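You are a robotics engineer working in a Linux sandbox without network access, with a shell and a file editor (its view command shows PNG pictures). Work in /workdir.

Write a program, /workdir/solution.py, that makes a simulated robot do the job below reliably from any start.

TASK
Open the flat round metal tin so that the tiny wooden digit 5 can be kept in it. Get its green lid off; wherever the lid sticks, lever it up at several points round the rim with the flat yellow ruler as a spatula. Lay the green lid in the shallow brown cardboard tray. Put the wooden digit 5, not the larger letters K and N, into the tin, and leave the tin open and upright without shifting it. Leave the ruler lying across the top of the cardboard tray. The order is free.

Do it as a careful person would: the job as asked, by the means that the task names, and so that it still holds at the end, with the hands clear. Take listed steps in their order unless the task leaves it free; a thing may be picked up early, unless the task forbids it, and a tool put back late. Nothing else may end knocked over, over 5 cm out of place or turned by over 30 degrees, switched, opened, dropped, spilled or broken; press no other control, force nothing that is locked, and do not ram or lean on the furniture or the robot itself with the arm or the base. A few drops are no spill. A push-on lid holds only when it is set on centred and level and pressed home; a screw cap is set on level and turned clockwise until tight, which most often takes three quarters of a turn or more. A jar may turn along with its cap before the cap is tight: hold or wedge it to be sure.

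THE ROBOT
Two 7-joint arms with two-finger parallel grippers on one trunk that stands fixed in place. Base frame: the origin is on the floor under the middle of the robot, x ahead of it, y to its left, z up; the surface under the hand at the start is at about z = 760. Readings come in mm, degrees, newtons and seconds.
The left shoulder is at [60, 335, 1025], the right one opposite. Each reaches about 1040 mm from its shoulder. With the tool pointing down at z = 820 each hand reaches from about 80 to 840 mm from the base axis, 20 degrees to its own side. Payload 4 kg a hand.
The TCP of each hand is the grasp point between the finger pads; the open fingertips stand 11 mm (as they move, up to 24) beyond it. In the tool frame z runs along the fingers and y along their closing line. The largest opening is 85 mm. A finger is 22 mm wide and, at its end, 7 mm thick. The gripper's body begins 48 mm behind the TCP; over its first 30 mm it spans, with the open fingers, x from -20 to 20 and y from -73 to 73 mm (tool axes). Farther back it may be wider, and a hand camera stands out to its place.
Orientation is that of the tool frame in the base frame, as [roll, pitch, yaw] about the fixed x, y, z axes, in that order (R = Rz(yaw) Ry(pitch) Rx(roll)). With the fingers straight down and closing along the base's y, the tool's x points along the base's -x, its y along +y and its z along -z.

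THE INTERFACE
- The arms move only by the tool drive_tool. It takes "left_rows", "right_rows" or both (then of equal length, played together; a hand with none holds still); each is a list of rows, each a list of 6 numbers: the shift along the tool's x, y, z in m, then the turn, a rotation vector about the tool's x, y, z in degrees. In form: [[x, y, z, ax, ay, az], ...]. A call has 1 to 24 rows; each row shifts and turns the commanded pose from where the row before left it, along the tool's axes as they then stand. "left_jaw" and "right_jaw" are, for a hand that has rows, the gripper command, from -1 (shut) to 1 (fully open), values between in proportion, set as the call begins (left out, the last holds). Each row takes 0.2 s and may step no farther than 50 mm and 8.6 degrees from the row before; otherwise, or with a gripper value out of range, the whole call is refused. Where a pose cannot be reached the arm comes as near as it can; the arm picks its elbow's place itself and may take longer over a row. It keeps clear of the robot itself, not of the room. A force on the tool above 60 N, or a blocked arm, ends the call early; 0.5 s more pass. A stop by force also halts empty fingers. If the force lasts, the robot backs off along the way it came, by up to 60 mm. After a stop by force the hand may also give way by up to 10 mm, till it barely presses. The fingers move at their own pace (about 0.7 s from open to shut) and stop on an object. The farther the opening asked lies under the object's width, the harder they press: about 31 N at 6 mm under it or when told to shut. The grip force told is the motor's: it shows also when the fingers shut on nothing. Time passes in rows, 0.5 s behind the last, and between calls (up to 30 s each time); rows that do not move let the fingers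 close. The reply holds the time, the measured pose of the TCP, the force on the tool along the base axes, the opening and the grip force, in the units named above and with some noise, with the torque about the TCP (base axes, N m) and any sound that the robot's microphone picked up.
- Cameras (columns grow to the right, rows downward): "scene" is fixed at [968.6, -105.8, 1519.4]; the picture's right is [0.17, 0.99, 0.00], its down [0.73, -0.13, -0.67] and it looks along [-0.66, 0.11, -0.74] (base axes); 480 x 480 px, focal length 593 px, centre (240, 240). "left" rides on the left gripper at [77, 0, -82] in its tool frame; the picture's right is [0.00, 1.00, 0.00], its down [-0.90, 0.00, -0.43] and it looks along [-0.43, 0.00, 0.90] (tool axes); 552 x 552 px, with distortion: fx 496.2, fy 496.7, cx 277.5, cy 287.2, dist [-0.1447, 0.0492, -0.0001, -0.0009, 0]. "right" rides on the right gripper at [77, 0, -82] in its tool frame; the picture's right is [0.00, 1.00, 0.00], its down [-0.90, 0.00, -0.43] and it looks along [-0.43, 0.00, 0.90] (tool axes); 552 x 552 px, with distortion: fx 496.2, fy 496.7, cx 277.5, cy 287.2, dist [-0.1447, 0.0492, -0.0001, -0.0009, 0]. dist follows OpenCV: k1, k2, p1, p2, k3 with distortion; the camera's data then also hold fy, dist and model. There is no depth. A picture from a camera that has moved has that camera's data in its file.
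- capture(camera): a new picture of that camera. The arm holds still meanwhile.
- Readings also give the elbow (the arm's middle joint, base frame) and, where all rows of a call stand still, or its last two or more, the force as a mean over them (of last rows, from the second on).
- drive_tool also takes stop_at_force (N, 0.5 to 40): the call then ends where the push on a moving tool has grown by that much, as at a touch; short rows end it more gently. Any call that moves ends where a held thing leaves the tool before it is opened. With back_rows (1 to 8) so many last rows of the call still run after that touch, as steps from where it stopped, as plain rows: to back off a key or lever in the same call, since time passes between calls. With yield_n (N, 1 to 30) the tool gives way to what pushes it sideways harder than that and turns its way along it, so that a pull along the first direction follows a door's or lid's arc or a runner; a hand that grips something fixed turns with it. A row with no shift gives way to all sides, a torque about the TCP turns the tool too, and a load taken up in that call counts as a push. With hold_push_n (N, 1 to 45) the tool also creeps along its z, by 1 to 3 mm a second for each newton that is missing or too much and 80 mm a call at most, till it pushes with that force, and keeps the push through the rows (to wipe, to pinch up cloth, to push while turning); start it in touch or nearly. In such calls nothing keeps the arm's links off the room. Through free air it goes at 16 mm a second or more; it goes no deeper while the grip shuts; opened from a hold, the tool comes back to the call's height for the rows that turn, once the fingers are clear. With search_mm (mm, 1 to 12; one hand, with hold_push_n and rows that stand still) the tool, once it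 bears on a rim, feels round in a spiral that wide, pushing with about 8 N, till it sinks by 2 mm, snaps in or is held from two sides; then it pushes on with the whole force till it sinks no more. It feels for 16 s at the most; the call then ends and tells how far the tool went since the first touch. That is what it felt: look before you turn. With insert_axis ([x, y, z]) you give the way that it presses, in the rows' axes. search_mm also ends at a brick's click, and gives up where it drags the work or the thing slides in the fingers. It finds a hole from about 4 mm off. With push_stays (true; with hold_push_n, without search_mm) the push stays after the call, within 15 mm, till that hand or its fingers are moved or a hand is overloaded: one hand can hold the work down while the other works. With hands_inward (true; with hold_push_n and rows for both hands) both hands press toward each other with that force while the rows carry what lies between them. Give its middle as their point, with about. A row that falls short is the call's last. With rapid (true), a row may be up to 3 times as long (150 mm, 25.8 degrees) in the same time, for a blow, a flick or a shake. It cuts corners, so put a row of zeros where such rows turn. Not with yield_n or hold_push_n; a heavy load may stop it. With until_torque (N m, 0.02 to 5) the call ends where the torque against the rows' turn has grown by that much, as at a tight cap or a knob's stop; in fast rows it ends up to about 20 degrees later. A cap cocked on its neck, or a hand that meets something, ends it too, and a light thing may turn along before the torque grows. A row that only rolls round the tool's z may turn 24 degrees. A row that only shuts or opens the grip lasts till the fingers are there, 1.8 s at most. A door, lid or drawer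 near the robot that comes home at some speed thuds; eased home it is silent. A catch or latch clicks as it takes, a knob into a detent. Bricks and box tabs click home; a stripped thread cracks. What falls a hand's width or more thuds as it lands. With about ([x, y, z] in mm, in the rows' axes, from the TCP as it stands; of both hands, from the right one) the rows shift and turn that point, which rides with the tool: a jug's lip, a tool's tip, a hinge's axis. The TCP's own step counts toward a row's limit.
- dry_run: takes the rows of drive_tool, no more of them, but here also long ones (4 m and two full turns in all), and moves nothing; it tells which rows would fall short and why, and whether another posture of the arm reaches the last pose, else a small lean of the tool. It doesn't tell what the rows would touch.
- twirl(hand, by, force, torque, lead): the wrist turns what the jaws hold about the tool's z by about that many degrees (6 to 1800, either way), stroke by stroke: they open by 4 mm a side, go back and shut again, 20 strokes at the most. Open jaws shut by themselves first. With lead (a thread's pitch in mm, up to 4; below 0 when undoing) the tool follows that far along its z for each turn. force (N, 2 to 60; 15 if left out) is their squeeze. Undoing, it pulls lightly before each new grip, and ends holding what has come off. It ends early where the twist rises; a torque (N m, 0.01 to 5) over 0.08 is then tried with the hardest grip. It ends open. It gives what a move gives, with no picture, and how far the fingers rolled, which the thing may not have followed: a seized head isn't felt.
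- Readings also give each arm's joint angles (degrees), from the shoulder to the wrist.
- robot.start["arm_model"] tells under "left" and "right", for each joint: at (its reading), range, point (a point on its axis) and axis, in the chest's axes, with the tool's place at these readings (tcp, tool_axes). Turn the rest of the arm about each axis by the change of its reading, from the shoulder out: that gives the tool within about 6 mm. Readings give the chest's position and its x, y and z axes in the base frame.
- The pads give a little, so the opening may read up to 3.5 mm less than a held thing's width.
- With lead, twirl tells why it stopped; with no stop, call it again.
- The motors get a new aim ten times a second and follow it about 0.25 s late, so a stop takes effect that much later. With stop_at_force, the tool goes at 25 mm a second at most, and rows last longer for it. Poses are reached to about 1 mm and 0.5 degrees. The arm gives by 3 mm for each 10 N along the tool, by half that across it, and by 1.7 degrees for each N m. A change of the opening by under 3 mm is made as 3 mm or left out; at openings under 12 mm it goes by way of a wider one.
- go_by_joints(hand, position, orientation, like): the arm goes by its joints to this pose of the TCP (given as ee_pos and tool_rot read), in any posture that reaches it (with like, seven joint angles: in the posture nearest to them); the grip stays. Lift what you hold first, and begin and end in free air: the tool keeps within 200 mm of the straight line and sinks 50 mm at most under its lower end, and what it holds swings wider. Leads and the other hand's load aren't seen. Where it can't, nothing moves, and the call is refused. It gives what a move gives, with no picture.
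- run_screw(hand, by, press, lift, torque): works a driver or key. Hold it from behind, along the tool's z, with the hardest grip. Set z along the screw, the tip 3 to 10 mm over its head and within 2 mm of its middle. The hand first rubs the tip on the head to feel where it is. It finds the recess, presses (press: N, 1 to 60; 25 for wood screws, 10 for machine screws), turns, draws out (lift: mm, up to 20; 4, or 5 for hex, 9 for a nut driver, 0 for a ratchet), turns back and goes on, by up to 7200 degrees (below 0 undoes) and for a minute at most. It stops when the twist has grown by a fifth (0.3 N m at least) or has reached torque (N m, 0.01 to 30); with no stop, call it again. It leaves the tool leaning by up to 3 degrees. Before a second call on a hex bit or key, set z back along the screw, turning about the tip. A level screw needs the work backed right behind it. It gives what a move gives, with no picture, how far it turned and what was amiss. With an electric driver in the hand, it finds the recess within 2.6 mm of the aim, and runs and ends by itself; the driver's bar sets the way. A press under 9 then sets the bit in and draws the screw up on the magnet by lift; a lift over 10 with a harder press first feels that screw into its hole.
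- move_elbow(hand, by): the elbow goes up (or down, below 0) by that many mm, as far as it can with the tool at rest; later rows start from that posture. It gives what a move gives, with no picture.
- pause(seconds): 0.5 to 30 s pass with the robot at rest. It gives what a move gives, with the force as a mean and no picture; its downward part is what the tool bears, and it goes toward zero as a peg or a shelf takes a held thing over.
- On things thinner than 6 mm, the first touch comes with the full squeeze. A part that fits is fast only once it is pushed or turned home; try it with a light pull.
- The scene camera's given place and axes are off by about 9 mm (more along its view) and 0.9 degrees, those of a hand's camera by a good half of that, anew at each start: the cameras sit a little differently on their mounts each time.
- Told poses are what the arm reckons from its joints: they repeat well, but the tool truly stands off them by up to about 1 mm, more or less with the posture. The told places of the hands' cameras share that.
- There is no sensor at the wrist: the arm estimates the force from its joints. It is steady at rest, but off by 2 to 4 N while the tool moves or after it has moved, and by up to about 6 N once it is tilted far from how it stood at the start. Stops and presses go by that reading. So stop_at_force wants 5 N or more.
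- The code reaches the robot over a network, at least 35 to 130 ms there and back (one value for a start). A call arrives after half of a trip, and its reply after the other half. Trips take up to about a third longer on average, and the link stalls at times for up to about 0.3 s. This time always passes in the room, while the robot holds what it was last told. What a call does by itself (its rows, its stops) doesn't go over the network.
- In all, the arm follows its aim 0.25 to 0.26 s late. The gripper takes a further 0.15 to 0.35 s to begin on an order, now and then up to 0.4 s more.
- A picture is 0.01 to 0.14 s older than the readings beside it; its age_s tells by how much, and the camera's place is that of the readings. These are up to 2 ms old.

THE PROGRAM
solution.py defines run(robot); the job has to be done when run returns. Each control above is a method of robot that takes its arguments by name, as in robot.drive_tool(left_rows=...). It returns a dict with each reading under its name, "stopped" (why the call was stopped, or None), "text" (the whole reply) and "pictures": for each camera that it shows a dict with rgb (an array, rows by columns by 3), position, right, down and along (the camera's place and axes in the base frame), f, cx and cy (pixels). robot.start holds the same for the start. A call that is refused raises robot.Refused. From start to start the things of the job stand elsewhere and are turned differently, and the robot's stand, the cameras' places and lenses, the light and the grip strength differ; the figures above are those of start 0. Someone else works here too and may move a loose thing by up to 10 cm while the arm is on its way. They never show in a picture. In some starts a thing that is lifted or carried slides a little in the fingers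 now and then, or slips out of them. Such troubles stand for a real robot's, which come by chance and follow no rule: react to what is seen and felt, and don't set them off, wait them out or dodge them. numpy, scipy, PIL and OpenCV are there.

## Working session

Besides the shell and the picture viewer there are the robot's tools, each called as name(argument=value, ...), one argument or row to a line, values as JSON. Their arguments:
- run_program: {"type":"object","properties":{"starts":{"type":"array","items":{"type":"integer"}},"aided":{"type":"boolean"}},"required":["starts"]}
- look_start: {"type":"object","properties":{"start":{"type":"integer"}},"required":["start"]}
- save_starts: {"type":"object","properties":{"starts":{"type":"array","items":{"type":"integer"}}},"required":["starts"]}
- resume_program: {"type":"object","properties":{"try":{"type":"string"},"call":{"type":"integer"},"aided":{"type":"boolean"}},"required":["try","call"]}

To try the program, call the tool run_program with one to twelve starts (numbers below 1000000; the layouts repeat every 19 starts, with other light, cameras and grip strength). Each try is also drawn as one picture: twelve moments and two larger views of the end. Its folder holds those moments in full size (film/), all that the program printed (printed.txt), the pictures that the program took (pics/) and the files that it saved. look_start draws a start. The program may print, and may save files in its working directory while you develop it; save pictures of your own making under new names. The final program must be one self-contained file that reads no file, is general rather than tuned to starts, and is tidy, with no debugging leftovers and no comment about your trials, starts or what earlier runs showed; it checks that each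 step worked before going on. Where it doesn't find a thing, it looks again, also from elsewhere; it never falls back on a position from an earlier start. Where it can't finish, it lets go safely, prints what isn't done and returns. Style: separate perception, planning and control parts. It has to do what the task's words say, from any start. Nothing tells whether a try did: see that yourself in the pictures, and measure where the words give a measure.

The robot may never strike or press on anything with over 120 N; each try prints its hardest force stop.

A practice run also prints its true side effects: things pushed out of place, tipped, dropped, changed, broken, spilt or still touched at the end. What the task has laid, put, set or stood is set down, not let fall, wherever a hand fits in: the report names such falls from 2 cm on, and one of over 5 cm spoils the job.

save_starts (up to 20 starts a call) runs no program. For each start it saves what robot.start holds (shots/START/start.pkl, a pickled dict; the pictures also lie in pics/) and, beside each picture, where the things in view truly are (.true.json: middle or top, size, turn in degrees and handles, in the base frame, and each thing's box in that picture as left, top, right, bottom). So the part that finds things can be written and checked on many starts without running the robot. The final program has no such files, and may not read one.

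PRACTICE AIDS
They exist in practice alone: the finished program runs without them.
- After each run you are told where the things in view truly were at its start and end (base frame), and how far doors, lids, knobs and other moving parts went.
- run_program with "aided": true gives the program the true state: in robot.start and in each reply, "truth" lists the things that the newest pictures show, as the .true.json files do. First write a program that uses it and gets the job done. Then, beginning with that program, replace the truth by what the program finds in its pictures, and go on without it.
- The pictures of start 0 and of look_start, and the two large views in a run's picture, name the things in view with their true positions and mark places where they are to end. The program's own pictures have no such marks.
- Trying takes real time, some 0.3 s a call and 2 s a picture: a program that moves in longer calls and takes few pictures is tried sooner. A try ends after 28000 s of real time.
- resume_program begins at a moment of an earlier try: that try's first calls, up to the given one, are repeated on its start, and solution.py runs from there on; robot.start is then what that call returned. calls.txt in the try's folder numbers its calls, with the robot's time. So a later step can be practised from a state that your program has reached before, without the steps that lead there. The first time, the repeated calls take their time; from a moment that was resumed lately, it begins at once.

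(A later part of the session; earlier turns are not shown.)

```bash
cd /workdir; ls; ls dev src; wc -l src/*.py; md5sum dev/final_v1.py solution.py
```

```text
dev
pics
runs
shots
solution.py
src
src_v1
src_v2
src_v3
start0
dev:
arm0.py
build.py
ds.py
e1.py
e17.py
e18.py
e19.py
e2.py
e20.py
e21.py
e22.py
e23.py
e3.py
e4.py
e5.py
e6.py
ed.py
faults.py
feat.py
final_v1.py
lay.py
lib0.py
lk.py
m.png
m0.png
m1.png
m2.png
m3.png
m4.png
mem.py
mont.py
moves.py
replay.py
t0.py
t1.py
t2.py
t3.py
t4.py
t5.py
t6.py
t7.py
tab.py

src:
a_head.py
b_perc.py
c_plan.py
d_ctrl.py
e_job.py
z_dev.py
  171 src/a_head.py
  517 src/b_perc.py
  356 src/c_plan.py
  125 src/d_ctrl.py
  368 src/e_job.py
   57 src/z_dev.py
 1594 total
889b576a2083c84a1b680f4f37f4a84b  dev/final_v1.py
eeb161affc2b0d88bc9f0fd7b73bfcfc  solution.py
```

```bash
cd /workdir; cat src/a_head.py src/b_perc.py
```

```text
"""Open the tin, lay its lid in the tray, put the digit 5 in the tin, lay the ruler across the tray.

Lengths are in mm, angles in degrees and places in the base frame, unless a name says otherwise.
"""
import copy
import itertools
import math
from dataclasses import dataclass, field, replace
from functools import cache, cached_property

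import cv2
import numpy as np
from scipy.optimize import least_squares
from scipy.spatial.transform import Rotation

# ======================================================================================
# The things, the robot and plain geometry
# ======================================================================================

TABLE_Z = 760.0
LID_RADIUS, LID_HEIGHT = 33.0, 9.0
LID_SEAT_Z = TABLE_Z + 11.0          # lower edge of the lid while it sits on the tin
TIN_RADIUS, TIN_HEIGHT, TIN_FLOOR = 29.0, 15.0, 3.5
RULER_LENGTH, RULER_WIDTH, RULER_HEIGHT = 312.0, 34.0, 3.0
TRAY_LENGTH, TRAY_WIDTH, TRAY_HEIGHT, TRAY_FLOOR = 244.0, 134.0, 25.0, 4.0
DIGIT_WIDTH, DIGIT_HEIGHT = 14.0, 3.0
DIGIT_WIDTHS = ((90, DIGIT_WIDTH), (75, 16.5), (105, 16.5), (60, 18.5), (120, 18.5), (0, 18.0))     # by the hand's yaw

FULL_OPENING = 85.0
SHOULDERS = {"left": np.array([60.0, 335.0]), "right": np.array([60.0, -335.0])}
SIGNS = {"left": 1.0, "right": -1.0}


def fingertip(opening):
    """How far the fingertips stand beyond the TCP at an opening."""
    return float(np.interp(opening, [0, 18, 24, 34, 42, 55, 66, 72, 85],
                           [24.2, 24.4, 24.0, 23.3, 22.3, 19.9, 17.4, 15.5, 11.0]))


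def turn(vector):
    """The matrix of a rotation vector."""
    return Rotation.from_rotvec(np.asarray(vector, float), degrees=True).as_matrix()


def tool_axes(yaw, tilt=0.0):
    """The hand with its fingers down and its camera on the side away from the yaw; a tilt swings
    the fingertips toward the camera's side."""
    return turn([0, 0, yaw]) @ np.diag([-1.0, 1.0, -1.0]) @ turn([0, tilt, 0])


def heading(angle):
    return np.array([math.cos(math.radians(angle)), math.sin(math.radians(angle))])


def bearing(vector):
    return math.degrees(math.atan2(vector[1], vector[0]))


def nearest_turn(angle, to, period=360.0):
    """The angle plus whole periods, as near as can be to another."""
    return to + (angle - to + period / 2) % period - period / 2


def lifted(xy, z):
    """Points of the plane, given a height."""
    xy = np.asarray(xy, float)
    return np.concatenate([xy, np.broadcast_to(np.asarray(z, float)[..., None], xy.shape[:-1] + (1,))], -1)


def distance(a, b):
    return float(np.linalg.norm(np.asarray(a)[:2] - np.asarray(b)[:2]))


@dataclass(frozen=True)
class Place:
    """How a thing lies: the middle of its underside, the direction of its length, and the angles
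    at which its length and its width rise."""
    xy: np.ndarray
    yaw: float = 0.0
    z: float = TABLE_Z
    slope: float = 0.0
    roll: float = 0.0

    @property
    def axes(self):
        return np.array([heading(self.yaw), heading(self.yaw + 90)])

    @cached_property
    def frame(self):
        return Rotation.from_euler("xyz", [self.roll, -self.slope, self.yaw], degrees=True).as_matrix()

    def to_base(self, local):
        return self.xy + np.asarray(local, float) @ self.axes

    def to_local(self, xy):
        return (np.asarray(xy, float) - self.xy) @ self.axes.T

    def lies_on(self, level):
        return abs(self.z - level) + abs(self.slope) + abs(self.roll) < 0.1

    def to_space(self, local, height=0.0):
        """Points of the thing, at a height above its underside, with its lean taken into account."""
        return lifted(self.xy, self.z) + lifted(local, height) @ self.frame.T


class Prism:
    """A disc or box, solid or only a wall: points of its outline, their outward normals, two heights."""

    def __init__(self, top, bottom=0.0, radius=0.0, length=0.0, width=0.0, wall=math.inf, spacing=3.0):
        self.top, self.bottom, self.wall = top, bottom, wall
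        self.radius, self.length, self.width = radius, length, width
        if radius:
            self.normals = np.array([heading(angle) for angle in range(0, 360, 3)])
            self.points = radius * self.normals
            return
        points, normals = [], []
        for normal in np.array([[1.0, 0.0], [-1.0, 0.0], [0.0, 1.0], [0.0, -1.0]]):
            depth, span = (length, width) if normal[0] else (width, length)
            for along in np.linspace(4 - span / 2, span / 2 - 4, max(14, int(span / spacing))):
                points.append(normal * depth / 2 + normal[::-1] * along)
                normals.append(normal)
        self.points, self.normals = np.array(points), np.array(normals)
        self.ends = self.normals[:, 0] != 0

    def gap(self, place, xy):
        """How far points of the plane lie from the shape; below 0 within it."""
        local = np.abs(place.to_local(xy))
        if self.radius:
            outside = np.linalg.norm(local, axis=-1) - self.radius
        else:
            beyond = local - [self.length / 2, self.width / 2]
            outside = np.linalg.norm(np.maximum(beyond, 0), axis=-1) + np.minimum(beyond.max(-1), 0)
        return np.maximum(outside, -outside - self.wall)

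    def heights(self, place):
        """The heights of the underside, all round the outline."""
        return place.to_space(self.points)[:, 2]

    def summit(self, place):
        """The height of the highest point."""
        half = np.array([self.length, self.width]) / 2 + self.radius
        return place.z + self.top + half @ np.abs(place.frame[2, :2])

    def silhouette(self, place, eye):
        """Points and level normals of the outline against the background, as seen from a point."""
        sides = lifted(self.normals, 0.0) @ place.frame.T
        side_shows = ((eye - place.to_space(self.points)) * sides).sum(1) > 0
        points = place.to_space(self.points, np.where(side_shows, self.bottom, self.top))
        return points, lifted(self.normals @ place.axes, 0.0)


LID = Prism(7.5, bottom=1.5, radius=32.0)     # its green part, above the bare bead of its edge
WHOLE_LID = Prism(LID_HEIGHT, radius=LID_RADIUS)
TIN = Prism(TIN_HEIGHT, bottom=TIN_HEIGHT, radius=TIN_RADIUS)
TRAY = Prism(TRAY_HEIGHT, length=TRAY_LENGTH, width=TRAY_WIDTH, spacing=4.0)
TRAY_WALL = Prism(TRAY_HEIGHT, length=TRAY_LENGTH, width=TRAY_WIDTH, wall=6.0)
TRAY_BOTTOM = Prism(TRAY_FLOOR, length=TRAY_LENGTH, width=TRAY_WIDTH)
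RULER = Prism(RULER_HEIGHT, length=RULER_LENGTH, width=RULER_WIDTH)
DIGIT = Prism(DIGIT_HEIGHT, radius=8.0)


class Trouble(Exception):
    """A step did not go as it should."""


class Slip(Trouble):
    """The held thing has moved in the fingers or left them."""


class Stuck(Trouble):
    """A step did not go as it should, and is unlikely to when tried again."""


# ======================================================================================
# Perception
# ======================================================================================

WORK_MIDDLE, WORK_HALF = np.array([440.0, 20.0]), (340.0, 560.0)     # the part of the table in reach
DIGIT_WINDOW = 12.5


def ramp(values, low, high):
    return np.clip((values - low) / (high - low), 0.0, 1.0).astype(np.float32)


def picture_axes(picture):
    return np.array([picture[key] for key in ("right", "down", "along")], float)


class Camera:
    """A hand camera: what has been learnt about its mount and its colours."""

    def __init__(self, picture, tcp, tool):
        self.tool_to_camera = picture_axes(picture) @ tool
        self.offset = tool.T @ (np.array(picture["position"], float) - tcp)
        self.correction = np.zeros(6)    # shift and turn of the true camera, in its told axes
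        self.table_tint = 0.38


class Colours:
    """The colour cues of a picture."""

    def __init__(self, pixels, table_tint):
        self.rgb = cv2.GaussianBlur(pixels.astype(np.float32), (0, 0), 0.7)
        self.table_tint = table_tint

    @cached_property
    def brightest(self):
        """The level at which the picture is burnt out, which goes with its exposure."""
        return max(float(np.percentile(self.rgb[::2, ::2, 1], 99.9)), 210.0)

    @cached_property
    def yellowness(self):
        """Hue from red to yellow, less the table's; much the same in shadow and in sheen."""
        red, green, blue = np.moveaxis(self.rgb, -1, 0)
        tint = self.table_tint
        return (green - blue + 8 * tint) / (np.maximum(red - blue, 0) + 8) - tint

    @cached_property
    def greenness(self):
        red, green = self.rgb[..., 0], self.rgb[..., 1]
        return (green - red) / (green + red + 20)

    @cached_property
    def saturation(self):
        red, blue = self.rgb[..., 0], self.rgb[..., 2]
        return (red - blue) / (red + 10)

    @cached_property
    def unlike_table(self):
        """How much yellower a pixel is than table of its paleness; unknown in white glare."""
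        glare = (self.rgb[..., 0] > 0.97 * self.brightest) & (self.rgb[..., 2] > 0.8 * self.brightest)
        paleness = np.where(self.rgb[..., 0] > 60, 0.55 - self.saturation, 0.0)
        return np.where(glare, np.nan, self.yellowness + 0.2 * paleness)

    # The cues below run from 0 off a thing to 1 on it.

    @cached_property
    def green(self):
        bright = ramp(self.rgb[..., 1], 70.0, 150.0)
        return ramp(self.greenness - 0.04 * bright, 0.0, 0.03) * ramp(self.rgb[..., 1] - self.rgb[..., 2], 0.0, 6.0)

    @cached_property
    def not_red(self):
        return ramp(self.greenness, -0.10, 0.06)

    @cached_property
    def metal(self):
        pale = ramp(self.greenness, -0.17, -0.10) * ramp(-self.saturation, -0.55, -0.42)
        grey = np.maximum(ramp(self.greenness, -0.035, -0.015), self.white)
        return pale * np.maximum(ramp(self.yellowness, -0.04, 0.04), grey) * (1 - self.green)

    @cached_property
    def white(self):
        return ramp(self.rgb[..., 1] - self.brightest, -9.0, -2.0) * ramp(-self.saturation, -0.35, -0.25)

    @cached_property
    def yellow(self):
        vivid = ramp(self.yellowness + 0.5 * (self.saturation - 0.55), 0.15, 0.3)
        return np.maximum(vivid * ramp(-self.greenness, -0.03, -0.005), self.white)

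    @cached_property
    def yellow_share(self):
        """The share of a pixel that is yellow, which puts an edge at the same place in any light."""
        red, green, blue = np.moveaxis(self.rgb, -1, 0)
        excess = np.maximum(green - blue - self.table_tint * (red - blue), 30 * self.white)
        return excess / np.maximum(cv2.dilate(excess, np.ones((15, 15))), 5.0)

    @cached_property
    def tan(self):
        """Cardboard, wood and all else that is less red than the table."""
        return ramp(self.unlike_table, 0.03, 0.09)

    @cached_property
    def wood(self):
        """Graded, so that lighter and darker wood differ."""
        not_grey = np.maximum(ramp(self.saturation, 0.17, 0.3), ramp(-self.greenness, 0.03, 0.055))
        return ramp(self.unlike_table, 0.0, 0.35) * not_grey

    @cached_property
    def any_wood(self):
        return ramp(self.wood, 0.09, 0.26)

    @cached_property
    def tinted(self):
        """Wood against bare metal."""
        return ramp(self.saturation, 0.1, 0.6)

    @cached_property
    def not_table(self):
        return np.maximum(ramp(self.unlike_table, 0.05, 0.11), ramp(self.greenness, -0.05, -0.02))


class View:
    """One picture of a hand camera, with the geometry to measure in it."""

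    def __init__(self, picture, camera, tcp, opening):
        self.camera, self.tcp, self.opening = camera, tcp, opening
        self.tool = picture_axes(picture).T @ camera.tool_to_camera
        self.pixels = np.asarray(picture["rgb"])
        self.last_cue = {}
        self.focal = np.array([picture["f"], picture.get("fy", picture["f"])], float)
        self.centre = np.array([picture["cx"], picture["cy"]], float)
        self.dist = np.array(picture.get("dist", np.zeros(5)), float)

    def from_hand(self):
        """The same picture as if the hand stood upright at the origin, to measure what it holds."""
        view = copy.copy(self)
        view.tcp, view.tool = np.zeros(3), tool_axes(0.0)
        return view

    def frame(self, correction=None):
        """The camera's true place and axes."""
        correction = self.camera.correction if correction is None else correction
        axes = self.camera.tool_to_camera @ self.tool.T
        return self.tcp + self.tool @ self.camera.offset + correction[:3] @ axes, turn(correction[3:]) @ axes

    def project(self, points):
        origin, axes = self.frame()
        local = (points - origin) @ axes.T
        ray = local[..., :2] / np.maximum(local[..., 2:], 1e-3)
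        x, y = ray[..., 0], ray[..., 1]
        k1, k2, p1, p2, k3 = self.dist
        r2 = np.minimum(x * x + y * y, 1.2)
        gain = 1 + r2 * (k1 + r2 * (k2 + r2 * k3))
        bent = np.stack([x * (gain + 2 * p1 * y) + p2 * (r2 + 2 * x * x),
                         y * (gain + 2 * p2 * x) + p1 * (r2 + 2 * y * y)], -1)
        far = np.abs(ray).max(-1, keepdims=True) > 2.0
        return np.clip(np.where(far, ray, bent) * self.focal + self.centre, -5e3, 5e3)

    def colours(self):
        return Colours(self.pixels, self.camera.table_tint)

    def sample(self, cue, points):
        """A cue at a 2-D array of points (0 where it cannot be read), and where it can be read."""
        if cue not in self.last_cue:
            self.last_cue = {cue: getattr(self.colours(), cue)}
        pixels = self.project(points).astype(np.float32)
        values = cv2.remap(self.last_cue[cue], pixels, None, cv2.INTER_LINEAR)
        seen = (cv2.remap(self.clear, pixels, None, cv2.INTER_NEAREST) > 0) & np.isfinite(values)
        return np.where(seen, values, 0.0).astype(np.float32), seen

    @cached_property
    def clear(self):
        """The pixels that the hand's own fingers do not cover."""
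        mask = np.zeros(self.pixels.shape[:2], np.uint8)
        mask[2:-2, 2:-2] = 1
        slack = 1.0 if self.camera.correction.any() else 6.0
        inner, tip = self.opening / 2 - slack, fingertip(self.opening)
        blocks = [(11 + slack, inner, inner + 10 + 2 * slack, tip - 38, tip + slack),
                  (16 + slack, inner + 4, inner + 30 + 2 * slack, -48, tip - 32 + slack)]
        for side in (-1, 1):
            for half, y0, y1, z0, z1 in blocks:
                corners = np.array([[x, side * y, z] for x in (-half, half) for y in (y0, y1) for z in (z0, z1)])
                pixels = self.project(self.tcp + corners @ self.tool.T)
                cv2.fillConvexPoly(mask, cv2.convexHull(pixels.astype(np.int32)), 0)
        return mask


def learn_table_tint(views):
    """The table's hue: the most common one in a camera's first wide views."""
    tints = []
    for view in views:
        rgb = view.colours().rgb
        red, green, blue = rgb[(view.clear > 0) & (rgb[..., 0] < 250)].T
        coloured = red - blue > 25
        tints.append((green - blue)[coloured] / (red - blue)[coloured])
< truncated lines 368-390 >
...points, axis=1).max() + border[1]] * 2, step)
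    best, yaws, places = np.zeros_like(votes), np.zeros_like(votes), []
    for yaw in [0] if prism.radius else range(0, 180, 3):
        gap = prism.gap(Place(np.zeros(2), yaw), window)
        inside, around = gap < 0, (gap > border[0]) & (gap < border[1])
        kernel = (inside / inside.sum() - around / around.sum()) / 2
        scores = cv2.filter2D(votes, -1, kernel, borderType=cv2.BORDER_CONSTANT)
        yaws[scores > best] = yaw
        best = np.maximum(best, scores)
    while len(places) < count and best.max() > 0.4:
        peak = np.unravel_index(best.argmax(), best.shape)
        places.append(Place(grid[peak], float(yaws[peak]), z))
        best[np.linalg.norm(grid - grid[peak], axis=-1) < 20] = 0
    return places


def find_edges(view, cue, points, normals, reach):
    """Search along each normal, over some pixels at least, for the step down in a cue: offsets,
    where found, where in sight."""
    half, window = 24, 7
    pixels_per_mm = np.linalg.norm(view.project(points + normals) - view.project(points), axis=1)
    spacing = np.maximum(reach, 7.0 / np.maximum(pixels_per_mm, 0.5)) / half
    steps = np.outer(spacing, np.arange(-half - window, half + window + 1))
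    values, seen = view.sample(cue, points[:, None] + steps[..., None] * normals[:, None])
    sums = np.cumsum(np.pad(values, ((0, 0), (1, 0))), 1)
    means = (sums[:, window:] - sums[:, :-window]) / window
    drop = means[:, :-window - 1] - means[:, window + 1:]
    rows, best = np.arange(len(points)), drop[:, 1:-1].argmax(1) + 1
    before, peak, after = drop[rows, best - 1], drop[rows, best], drop[rows, best + 1]
    fine = np.clip((after - before) / np.maximum(2 * (2 * peak - before - after), 1e-6), -1, 1)
    in_sight = seen.all(1)
    return (best + fine - half) * spacing, in_sight & (peak > 0.35), in_sight


@dataclass(frozen=True)
class Fit:
    place: Place
    agreeing: np.ndarray     # for each point of the outline: its edge was seen where it should be
    in_sight: np.ndarray
    witnesses: int           # the number of views that bear out a fair part of the outline

    def holds(self, share, of_outline):
        """Enough of the outline was in sight, and enough of that showed the edge."""
        return self.in_sight.mean() >= of_outline and self.agreeing.sum() >= share * self.in_sight.sum()


def fit_outline(views, cue, prism, guess, reaches, tolerance, damping=()):
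    """Slide and turn an outline onto the edges of a cue, searching over ever shorter reaches.
    Its height, slope and roll are fitted too, as far as a damping is given for each in turn."""
    place = guess
    stiffness = np.diag([0.05, 0.05, 1e9 if prism.radius else 0.05, *(*damping, 1e9, 1e9, 1e9)[:3]])
    for reach in reaches:
        measured = []
        for view in views:
            eye = view.frame()[0]
            points, normals = prism.silhouette(place, eye)
            across = lifted(normals[:, :2], ((points - eye) * normals).sum(1) / (eye[2] - points[:, 2]))
            moments = np.radians(np.cross(points - lifted(place.xy, place.z), across))
            effects = np.column_stack([across[:, :2], moments[:, 2], across[:, 2],
                                       -moments[:, :2] @ place.axes[1], moments @ place.frame[:, 0]])
            measured.append((effects, *find_edges(view, cue, points, normals, reach)))
        effects, offsets, found, in_sight = map(np.array, zip(*measured))
        step = np.zeros(6)
        for scale in reach / np.array([1, 1, 2, 2, 4, 4, 6, 6]):
            weighted = effects[found].T / (1 + ((offsets - effects @ step)[found] / scale) ** 2) ** 2
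            step = np.linalg.solve(weighted @ effects[found] + stiffness, weighted @ offsets[found])
        step[3 + len(damping):] = 0.0
        place = Place(place.xy + step[:2], *([place.yaw, place.z, place.slope, place.roll] + step[2:]))
    agreeing = found & (np.abs(offsets - effects @ step) < tolerance)
    return Fit(place, agreeing.any(0), in_sight.any(0), int((agreeing.mean(1) > 0.25).sum()))


def sight_lid(view, *guesses):
    """Where the closed tin's lid seems to be in one view, at the height that its size suggests, or None."""
    for guess in (*search([view], "green", LID, LID_SEAT_Z, 3.0, count=2), *guesses):
        fit = fit_outline([view], "not_red", LID, guess, (20, 12, 6, 5), 3.0, damping=(0.002,))
        if fit.holds(0.7, 0.45) and abs(fit.place.z - LID_SEAT_Z) < 45:
            return fit.place
    return None


def find_lid(views):
    """The green lid, roughly and taken to sit on the tin, or None."""
    places = [place.xy for place in map(sight_lid, views) if place]
    return Place(np.median(places, 0), z=LID_SEAT_Z) if places else None


def calibrate(views, lid):
    """Correct a camera's mount so that its views of the closed tin agree; the lid's place, or None."""
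    camera = views[0].camera
    before = camera.correction

    def misfits(unknown):
        errors = []
        for view, rays, heights in sightings:
            origin, axes = view.frame(unknown[:6])
            rays = rays @ axes
            xy = origin[:2] + rays[:, :2] * ((heights - origin[2]) / rays[:, 2])[:, None]
            errors.append(np.linalg.norm(xy - unknown[6:8], axis=1) - LID.radius - unknown[8])
        return errors

    def residuals(unknown):
        return np.concatenate(misfits(unknown) + [unknown[:3] / 20, unknown[3:6] / 2, unknown[8:]])

    for _ in range(3):
        sightings = []
        for view in views:
            seeming = sight_lid(view, lid)
            if seeming:
                origin, axes = view.frame()
                points, normals = LID.silhouette(seeming, origin)
                offsets, found, _ = find_edges(view, "not_red", points, normals, 4.0)
                edge = (points + offsets[:, None] * normals)[found]
                sightings.append((view, (edge - origin) @ axes.T, edge[:, 2] + lid.z - seeming.z))
        if len(sightings) < len(views) - 1:
            break
        solution = least_squares(residuals, np.r_[camera.correction, lid.xy, 0], loss="soft_l1", f_scale=0.3).x
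        camera.correction, lid = solution[:6], replace(lid, xy=solution[6:8])
        #DEV
        calibrate.info = (solution.round(2), [round(float(np.median(np.abs(e))), 2) for e in misfits(solution)])
        #END
    else:
        if max(np.median(np.abs(errors)) for errors in misfits(solution)) < 0.9:
            return lid
    camera.correction = before
    return None


def find_loose_lid(views):
    """The lid at any height and lean, from views from at least two sides, or None."""
    for guess in search(views, "green", LID, TABLE_Z + 8.0, 3.0, count=2):
        fit = fit_outline(views, "not_red", LID, guess, (14, 10, 6, 4, 3, 3), 1.5, damping=(0.02, 0.02, 0.02))
        if fit.holds(0.6, 0.5) and fit.witnesses >= 2:
            return fit.place
    return None


def track_lid(view, guess):
    """The lid from a close view of a part of it near where it should be, or None."""
    fit = fit_outline([view], "not_red", LID, guess, (8, 4, 2.5, 2.5), 1.6)
    return fit.place if fit.holds(0.55, 0.25) else None


def find_open_tin(views, guess=None):
    """The bare metal of the open tin, near a guess or anywhere, or None."""
    for start in [guess] if guess else search(views, "metal", TIN, TABLE_Z, 3.0, count=3):
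        fit = fit_outline(views, "metal", TIN, start, (10, 6, 4, 4), 1.5)
        inside = evidence(views, "metal", lifted(fit.place.xy + grid_of((19, 19), 2.0), TABLE_Z + TIN_HEIGHT))
        if fit.holds(0.55, 0.4) and inside.sum() > 0.2 * np.abs(inside).sum():
            return fit.place
    return None


def find_tray(views):
    for guess in search(views, "tan", TRAY, TABLE_Z, 4.0, count=2, border=(8.0, 24.0)):
        fit = fit_outline(views, "tan", TRAY, guess, (20, 12, 8, 8), 4.0)
        if fit.holds(0.6, 0.6):
            return fit.place
    return None


def find_ruler(views):
    """The ruler, taken to lie flat on the table, with at least one of its ends in sight, or None."""
    for guess in search(views, "yellow", RULER, TABLE_Z, 3.0, count=2):
        fit = fit_outline(views, "yellow", RULER, guess, (14, 10, 6, 6), 3.0)
        if fit.holds(0.65, 0.3) and fit.agreeing[RULER.ends].sum() >= 8:
            return fit.place
    return None


def find_loose_ruler(views):
    """The ruler at any height and lean, from views from at least two sides, or None."""
    for guess in search(views, "yellow", RULER, TABLE_Z + 12.0, 3.0, count=2):
        for roll in (0.0, 30.0, -30.0):
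            fit = fit_outline(views, "yellow", RULER, replace(guess, roll=roll), (24, 16, 10, 6, 4, 3), 1.5,
                              damping=(0.02, 0.02, 0.02))
            if fit.holds(0.75, 0.5) and fit.witnesses >= 2 and fit.agreeing[RULER.ends].sum() >= 8:
                return fit_outline(views, "yellow_share", RULER, fit.place, (3, 3), 1.5, (0.02, 0.02, 0.02)).place
    return None


def track_ruler(view, guess):
    """The ruler near a guess, or None; with neither end in sight it is not moved along itself."""
    fit = fit_outline([view], "yellow", RULER, guess, (8, 5, 3), 1.5)
    ends_agree = 2 * fit.agreeing[RULER.ends].sum() >= fit.in_sight[RULER.ends].sum() - 4
    return fit.place if fit.holds(0.7, 0.06) and ends_agree else None


def track_held_ruler(view, guess):
    """How the ruler lies in the hand that holds it by an end, were that hand upright at the origin, or None."""
    views = [view.from_hand()]
    rough = fit_outline(views, "yellow", RULER, guess, (10, 6, 3, 2), 0.8, damping=(0.02, 0.05))
    if not rough.holds(0.6, 0.1) or rough.agreeing[RULER.ends].sum() < 7:
        return None
    return fit_outline(views, "yellow_share", RULER, rough.place, (2.5, 2.0), 0.8, damping=(0.02, 0.05)).place


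@cache
def digit_window(step):
    """The points round a digit that take part in matching it, and their weights."""
    points = grid_of((DIGIT_WINDOW, DIGIT_WINDOW), step)
    within = np.linalg.norm(points, axis=-1) < DIGIT_WINDOW
    return points, (within / within.sum()).astype(np.float32)


@cache
def digit_template(yaw, face_up, step):
    """The digit's shape, weighted and normalised; face up, its bar and stem are lighter than its bowl."""
    points, weights = digit_window(step)
    x, y = np.moveaxis(Place(np.zeros(2), yaw).to_local(points) * [1 if face_up else -1, 1], -1, 0)
    bar = (x > -7) & (y < 9.2) & (((x < 6.3) & (y > 5.5)) | ((x < -3.3) & (y > -2.0)))
    radius = np.hypot(x, y + 2.5)
    bowl = (radius > 2.6) & (radius < 6.9) & ~((x < 0) & (y > -3.4) & (y < -2.0))
    shape = cv2.GaussianBlur(np.maximum(bar, (0.6 if face_up else 1.0) * bowl).astype(np.float32), (0, 0), 0.8 / step)
    shape -= (weights * shape).sum()
    return weights * shape / np.sqrt((weights * shape ** 2).sum())


def match_digit(view, cue, guess, reach, step):
    """The best match of the digit, either face up, within a reach of a guess: (score, place)."""
    grid, (_, weights) = guess.xy + grid_of([reach + DIGIT_WINDOW] * 2, step), digit_window(step)
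    values, seen = view.sample(cue, lifted(grid, guess.z + DIGIT_HEIGHT))
    if seen.mean() < 0.5:
        return 0.0, guess
    values = cv2.GaussianBlur(np.where(seen, values, np.median(values[seen])), (0, 0), 0.6 / step)
    mean, square = (cv2.matchTemplate(power, weights, cv2.TM_CCORR) for power in (values, values ** 2))
    spread = np.sqrt(square - mean ** 2 + 0.02 ** 2)

    def match(yaw, face_up):
        scores = cv2.matchTemplate(values, digit_template(yaw, face_up, step), cv2.TM_CCORR) / spread
        peak = np.array(np.unravel_index(scores.argmax(), scores.shape))
        return float(scores.max()), yaw, face_up, tuple(peak + len(weights) // 2)

    _, rough, face_up, _ = max(match(yaw, face_up) for yaw in range(0, 360, 10) for face_up in (True, False))
    score, yaw, _, peak = max(match(rough + extra, face_up) for extra in range(-6, 7, 2))
    return score, Place(grid[peak], float(yaw), guess.z)


def find_digit(views):
    """The digit 5 among the small wooden things in sight, taken to lie on the table, or None."""
    matches = [match_digit(view, "wood", guess, 7.0, 0.6) for view in views
               for guess in search([view], "any_wood", DIGIT, TABLE_Z, 1.5, count=12, border=(5.0, 11.0))]
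    score, place = max(matches, key=lambda match: match[0], default=(0.0, None))
    #DEV
    find_digit.info = sorted([(round(s, 2), p.xy.round().tolist()) for s, p in matches], reverse=True)[:6]
    #END
    return place if score > 0.8 else None


def find_loose_digit(views):
    """The digit at any height, where the lines of sight of two views cross, or None."""
    for pair in itertools.permutations(views[:2], 2):
        seeming = find_digit(pair[:1])
        if seeming is None:
            continue
        score, other = match_digit(pair[1], "wood", seeming, 22.0, 0.6)
        sights = [view.frame()[0] - lifted(place.xy, TABLE_Z) for view, place in zip(pair, (seeming, other))]
        first, second = (sight[:2] / sight[2] for sight in sights)
        parallax, apart = first - second, other.xy - seeming.xy
        height = apart @ parallax / (parallax @ parallax + 0.001)
        if score > 0.7 and distance(apart, height * parallax) < 3 and -5 < height < 35:
            return Place(seeming.xy + height * first, seeming.yaw, TABLE_Z + height)
    return None


def track_digit(view, guess):
    """The digit, exactly, from a close view of where it should be, or None."""
    score, place = match_digit(view, "wood", guess, 9.0, 0.4)
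    return place if score > 0.77 else None


def digit_in_tin(view, tin):
    floor = Place(tin.xy, 0.0, TABLE_Z + TIN_FLOOR)
    score, place = match_digit(view, "tinted", floor, 14.0, 0.5)
    #DEV
    digit_in_tin.info = round(score, 2)
    #END
    return score > 0.72 and distance(place.xy, tin.xy) < TIN_RADIUS - 8


class Clutter:
    """A map of where the table top was not seen to be bare, leaving out the things of the job."""
    STEP = 3.0

    def __init__(self, views, things):
        grid = WORK_MIDDLE + grid_of(WORK_HALF, self.STEP)
        votes = cv2.blur(evidence(views, "not_table", lifted(grid, TABLE_Z)), (2, 2))
        near_rows = grid[:, 0, 0] < WORK_MIDDLE[0] - 60
        off_table = near_rows & ((votes > 0).sum(1) > (votes < 0).sum(1))
        self.origin, self.table_edge = grid[0, 0], grid[off_table, 0, 0].max(initial=grid[0, 0, 0])
        cells = (votes > -0.05) & (grid[..., 0] > self.table_edge + 20)
        for prism, place in things:
            cells &= prism.gap(place, grid) > 6 + 0.7 * (prism.summit(place) - TABLE_Z)
        self.cells = cv2.morphologyEx(cells.astype(np.uint8), cv2.MORPH_OPEN, np.ones((3, 3))) > 0

    def covers(self, xy):
        """Which of some points lie on clutter."""
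        index = np.clip(np.rint((xy - self.origin) / self.STEP).astype(int), 0, np.array(self.cells.shape) - 1)
        return self.cells[index[..., 0], index[..., 1]]
```

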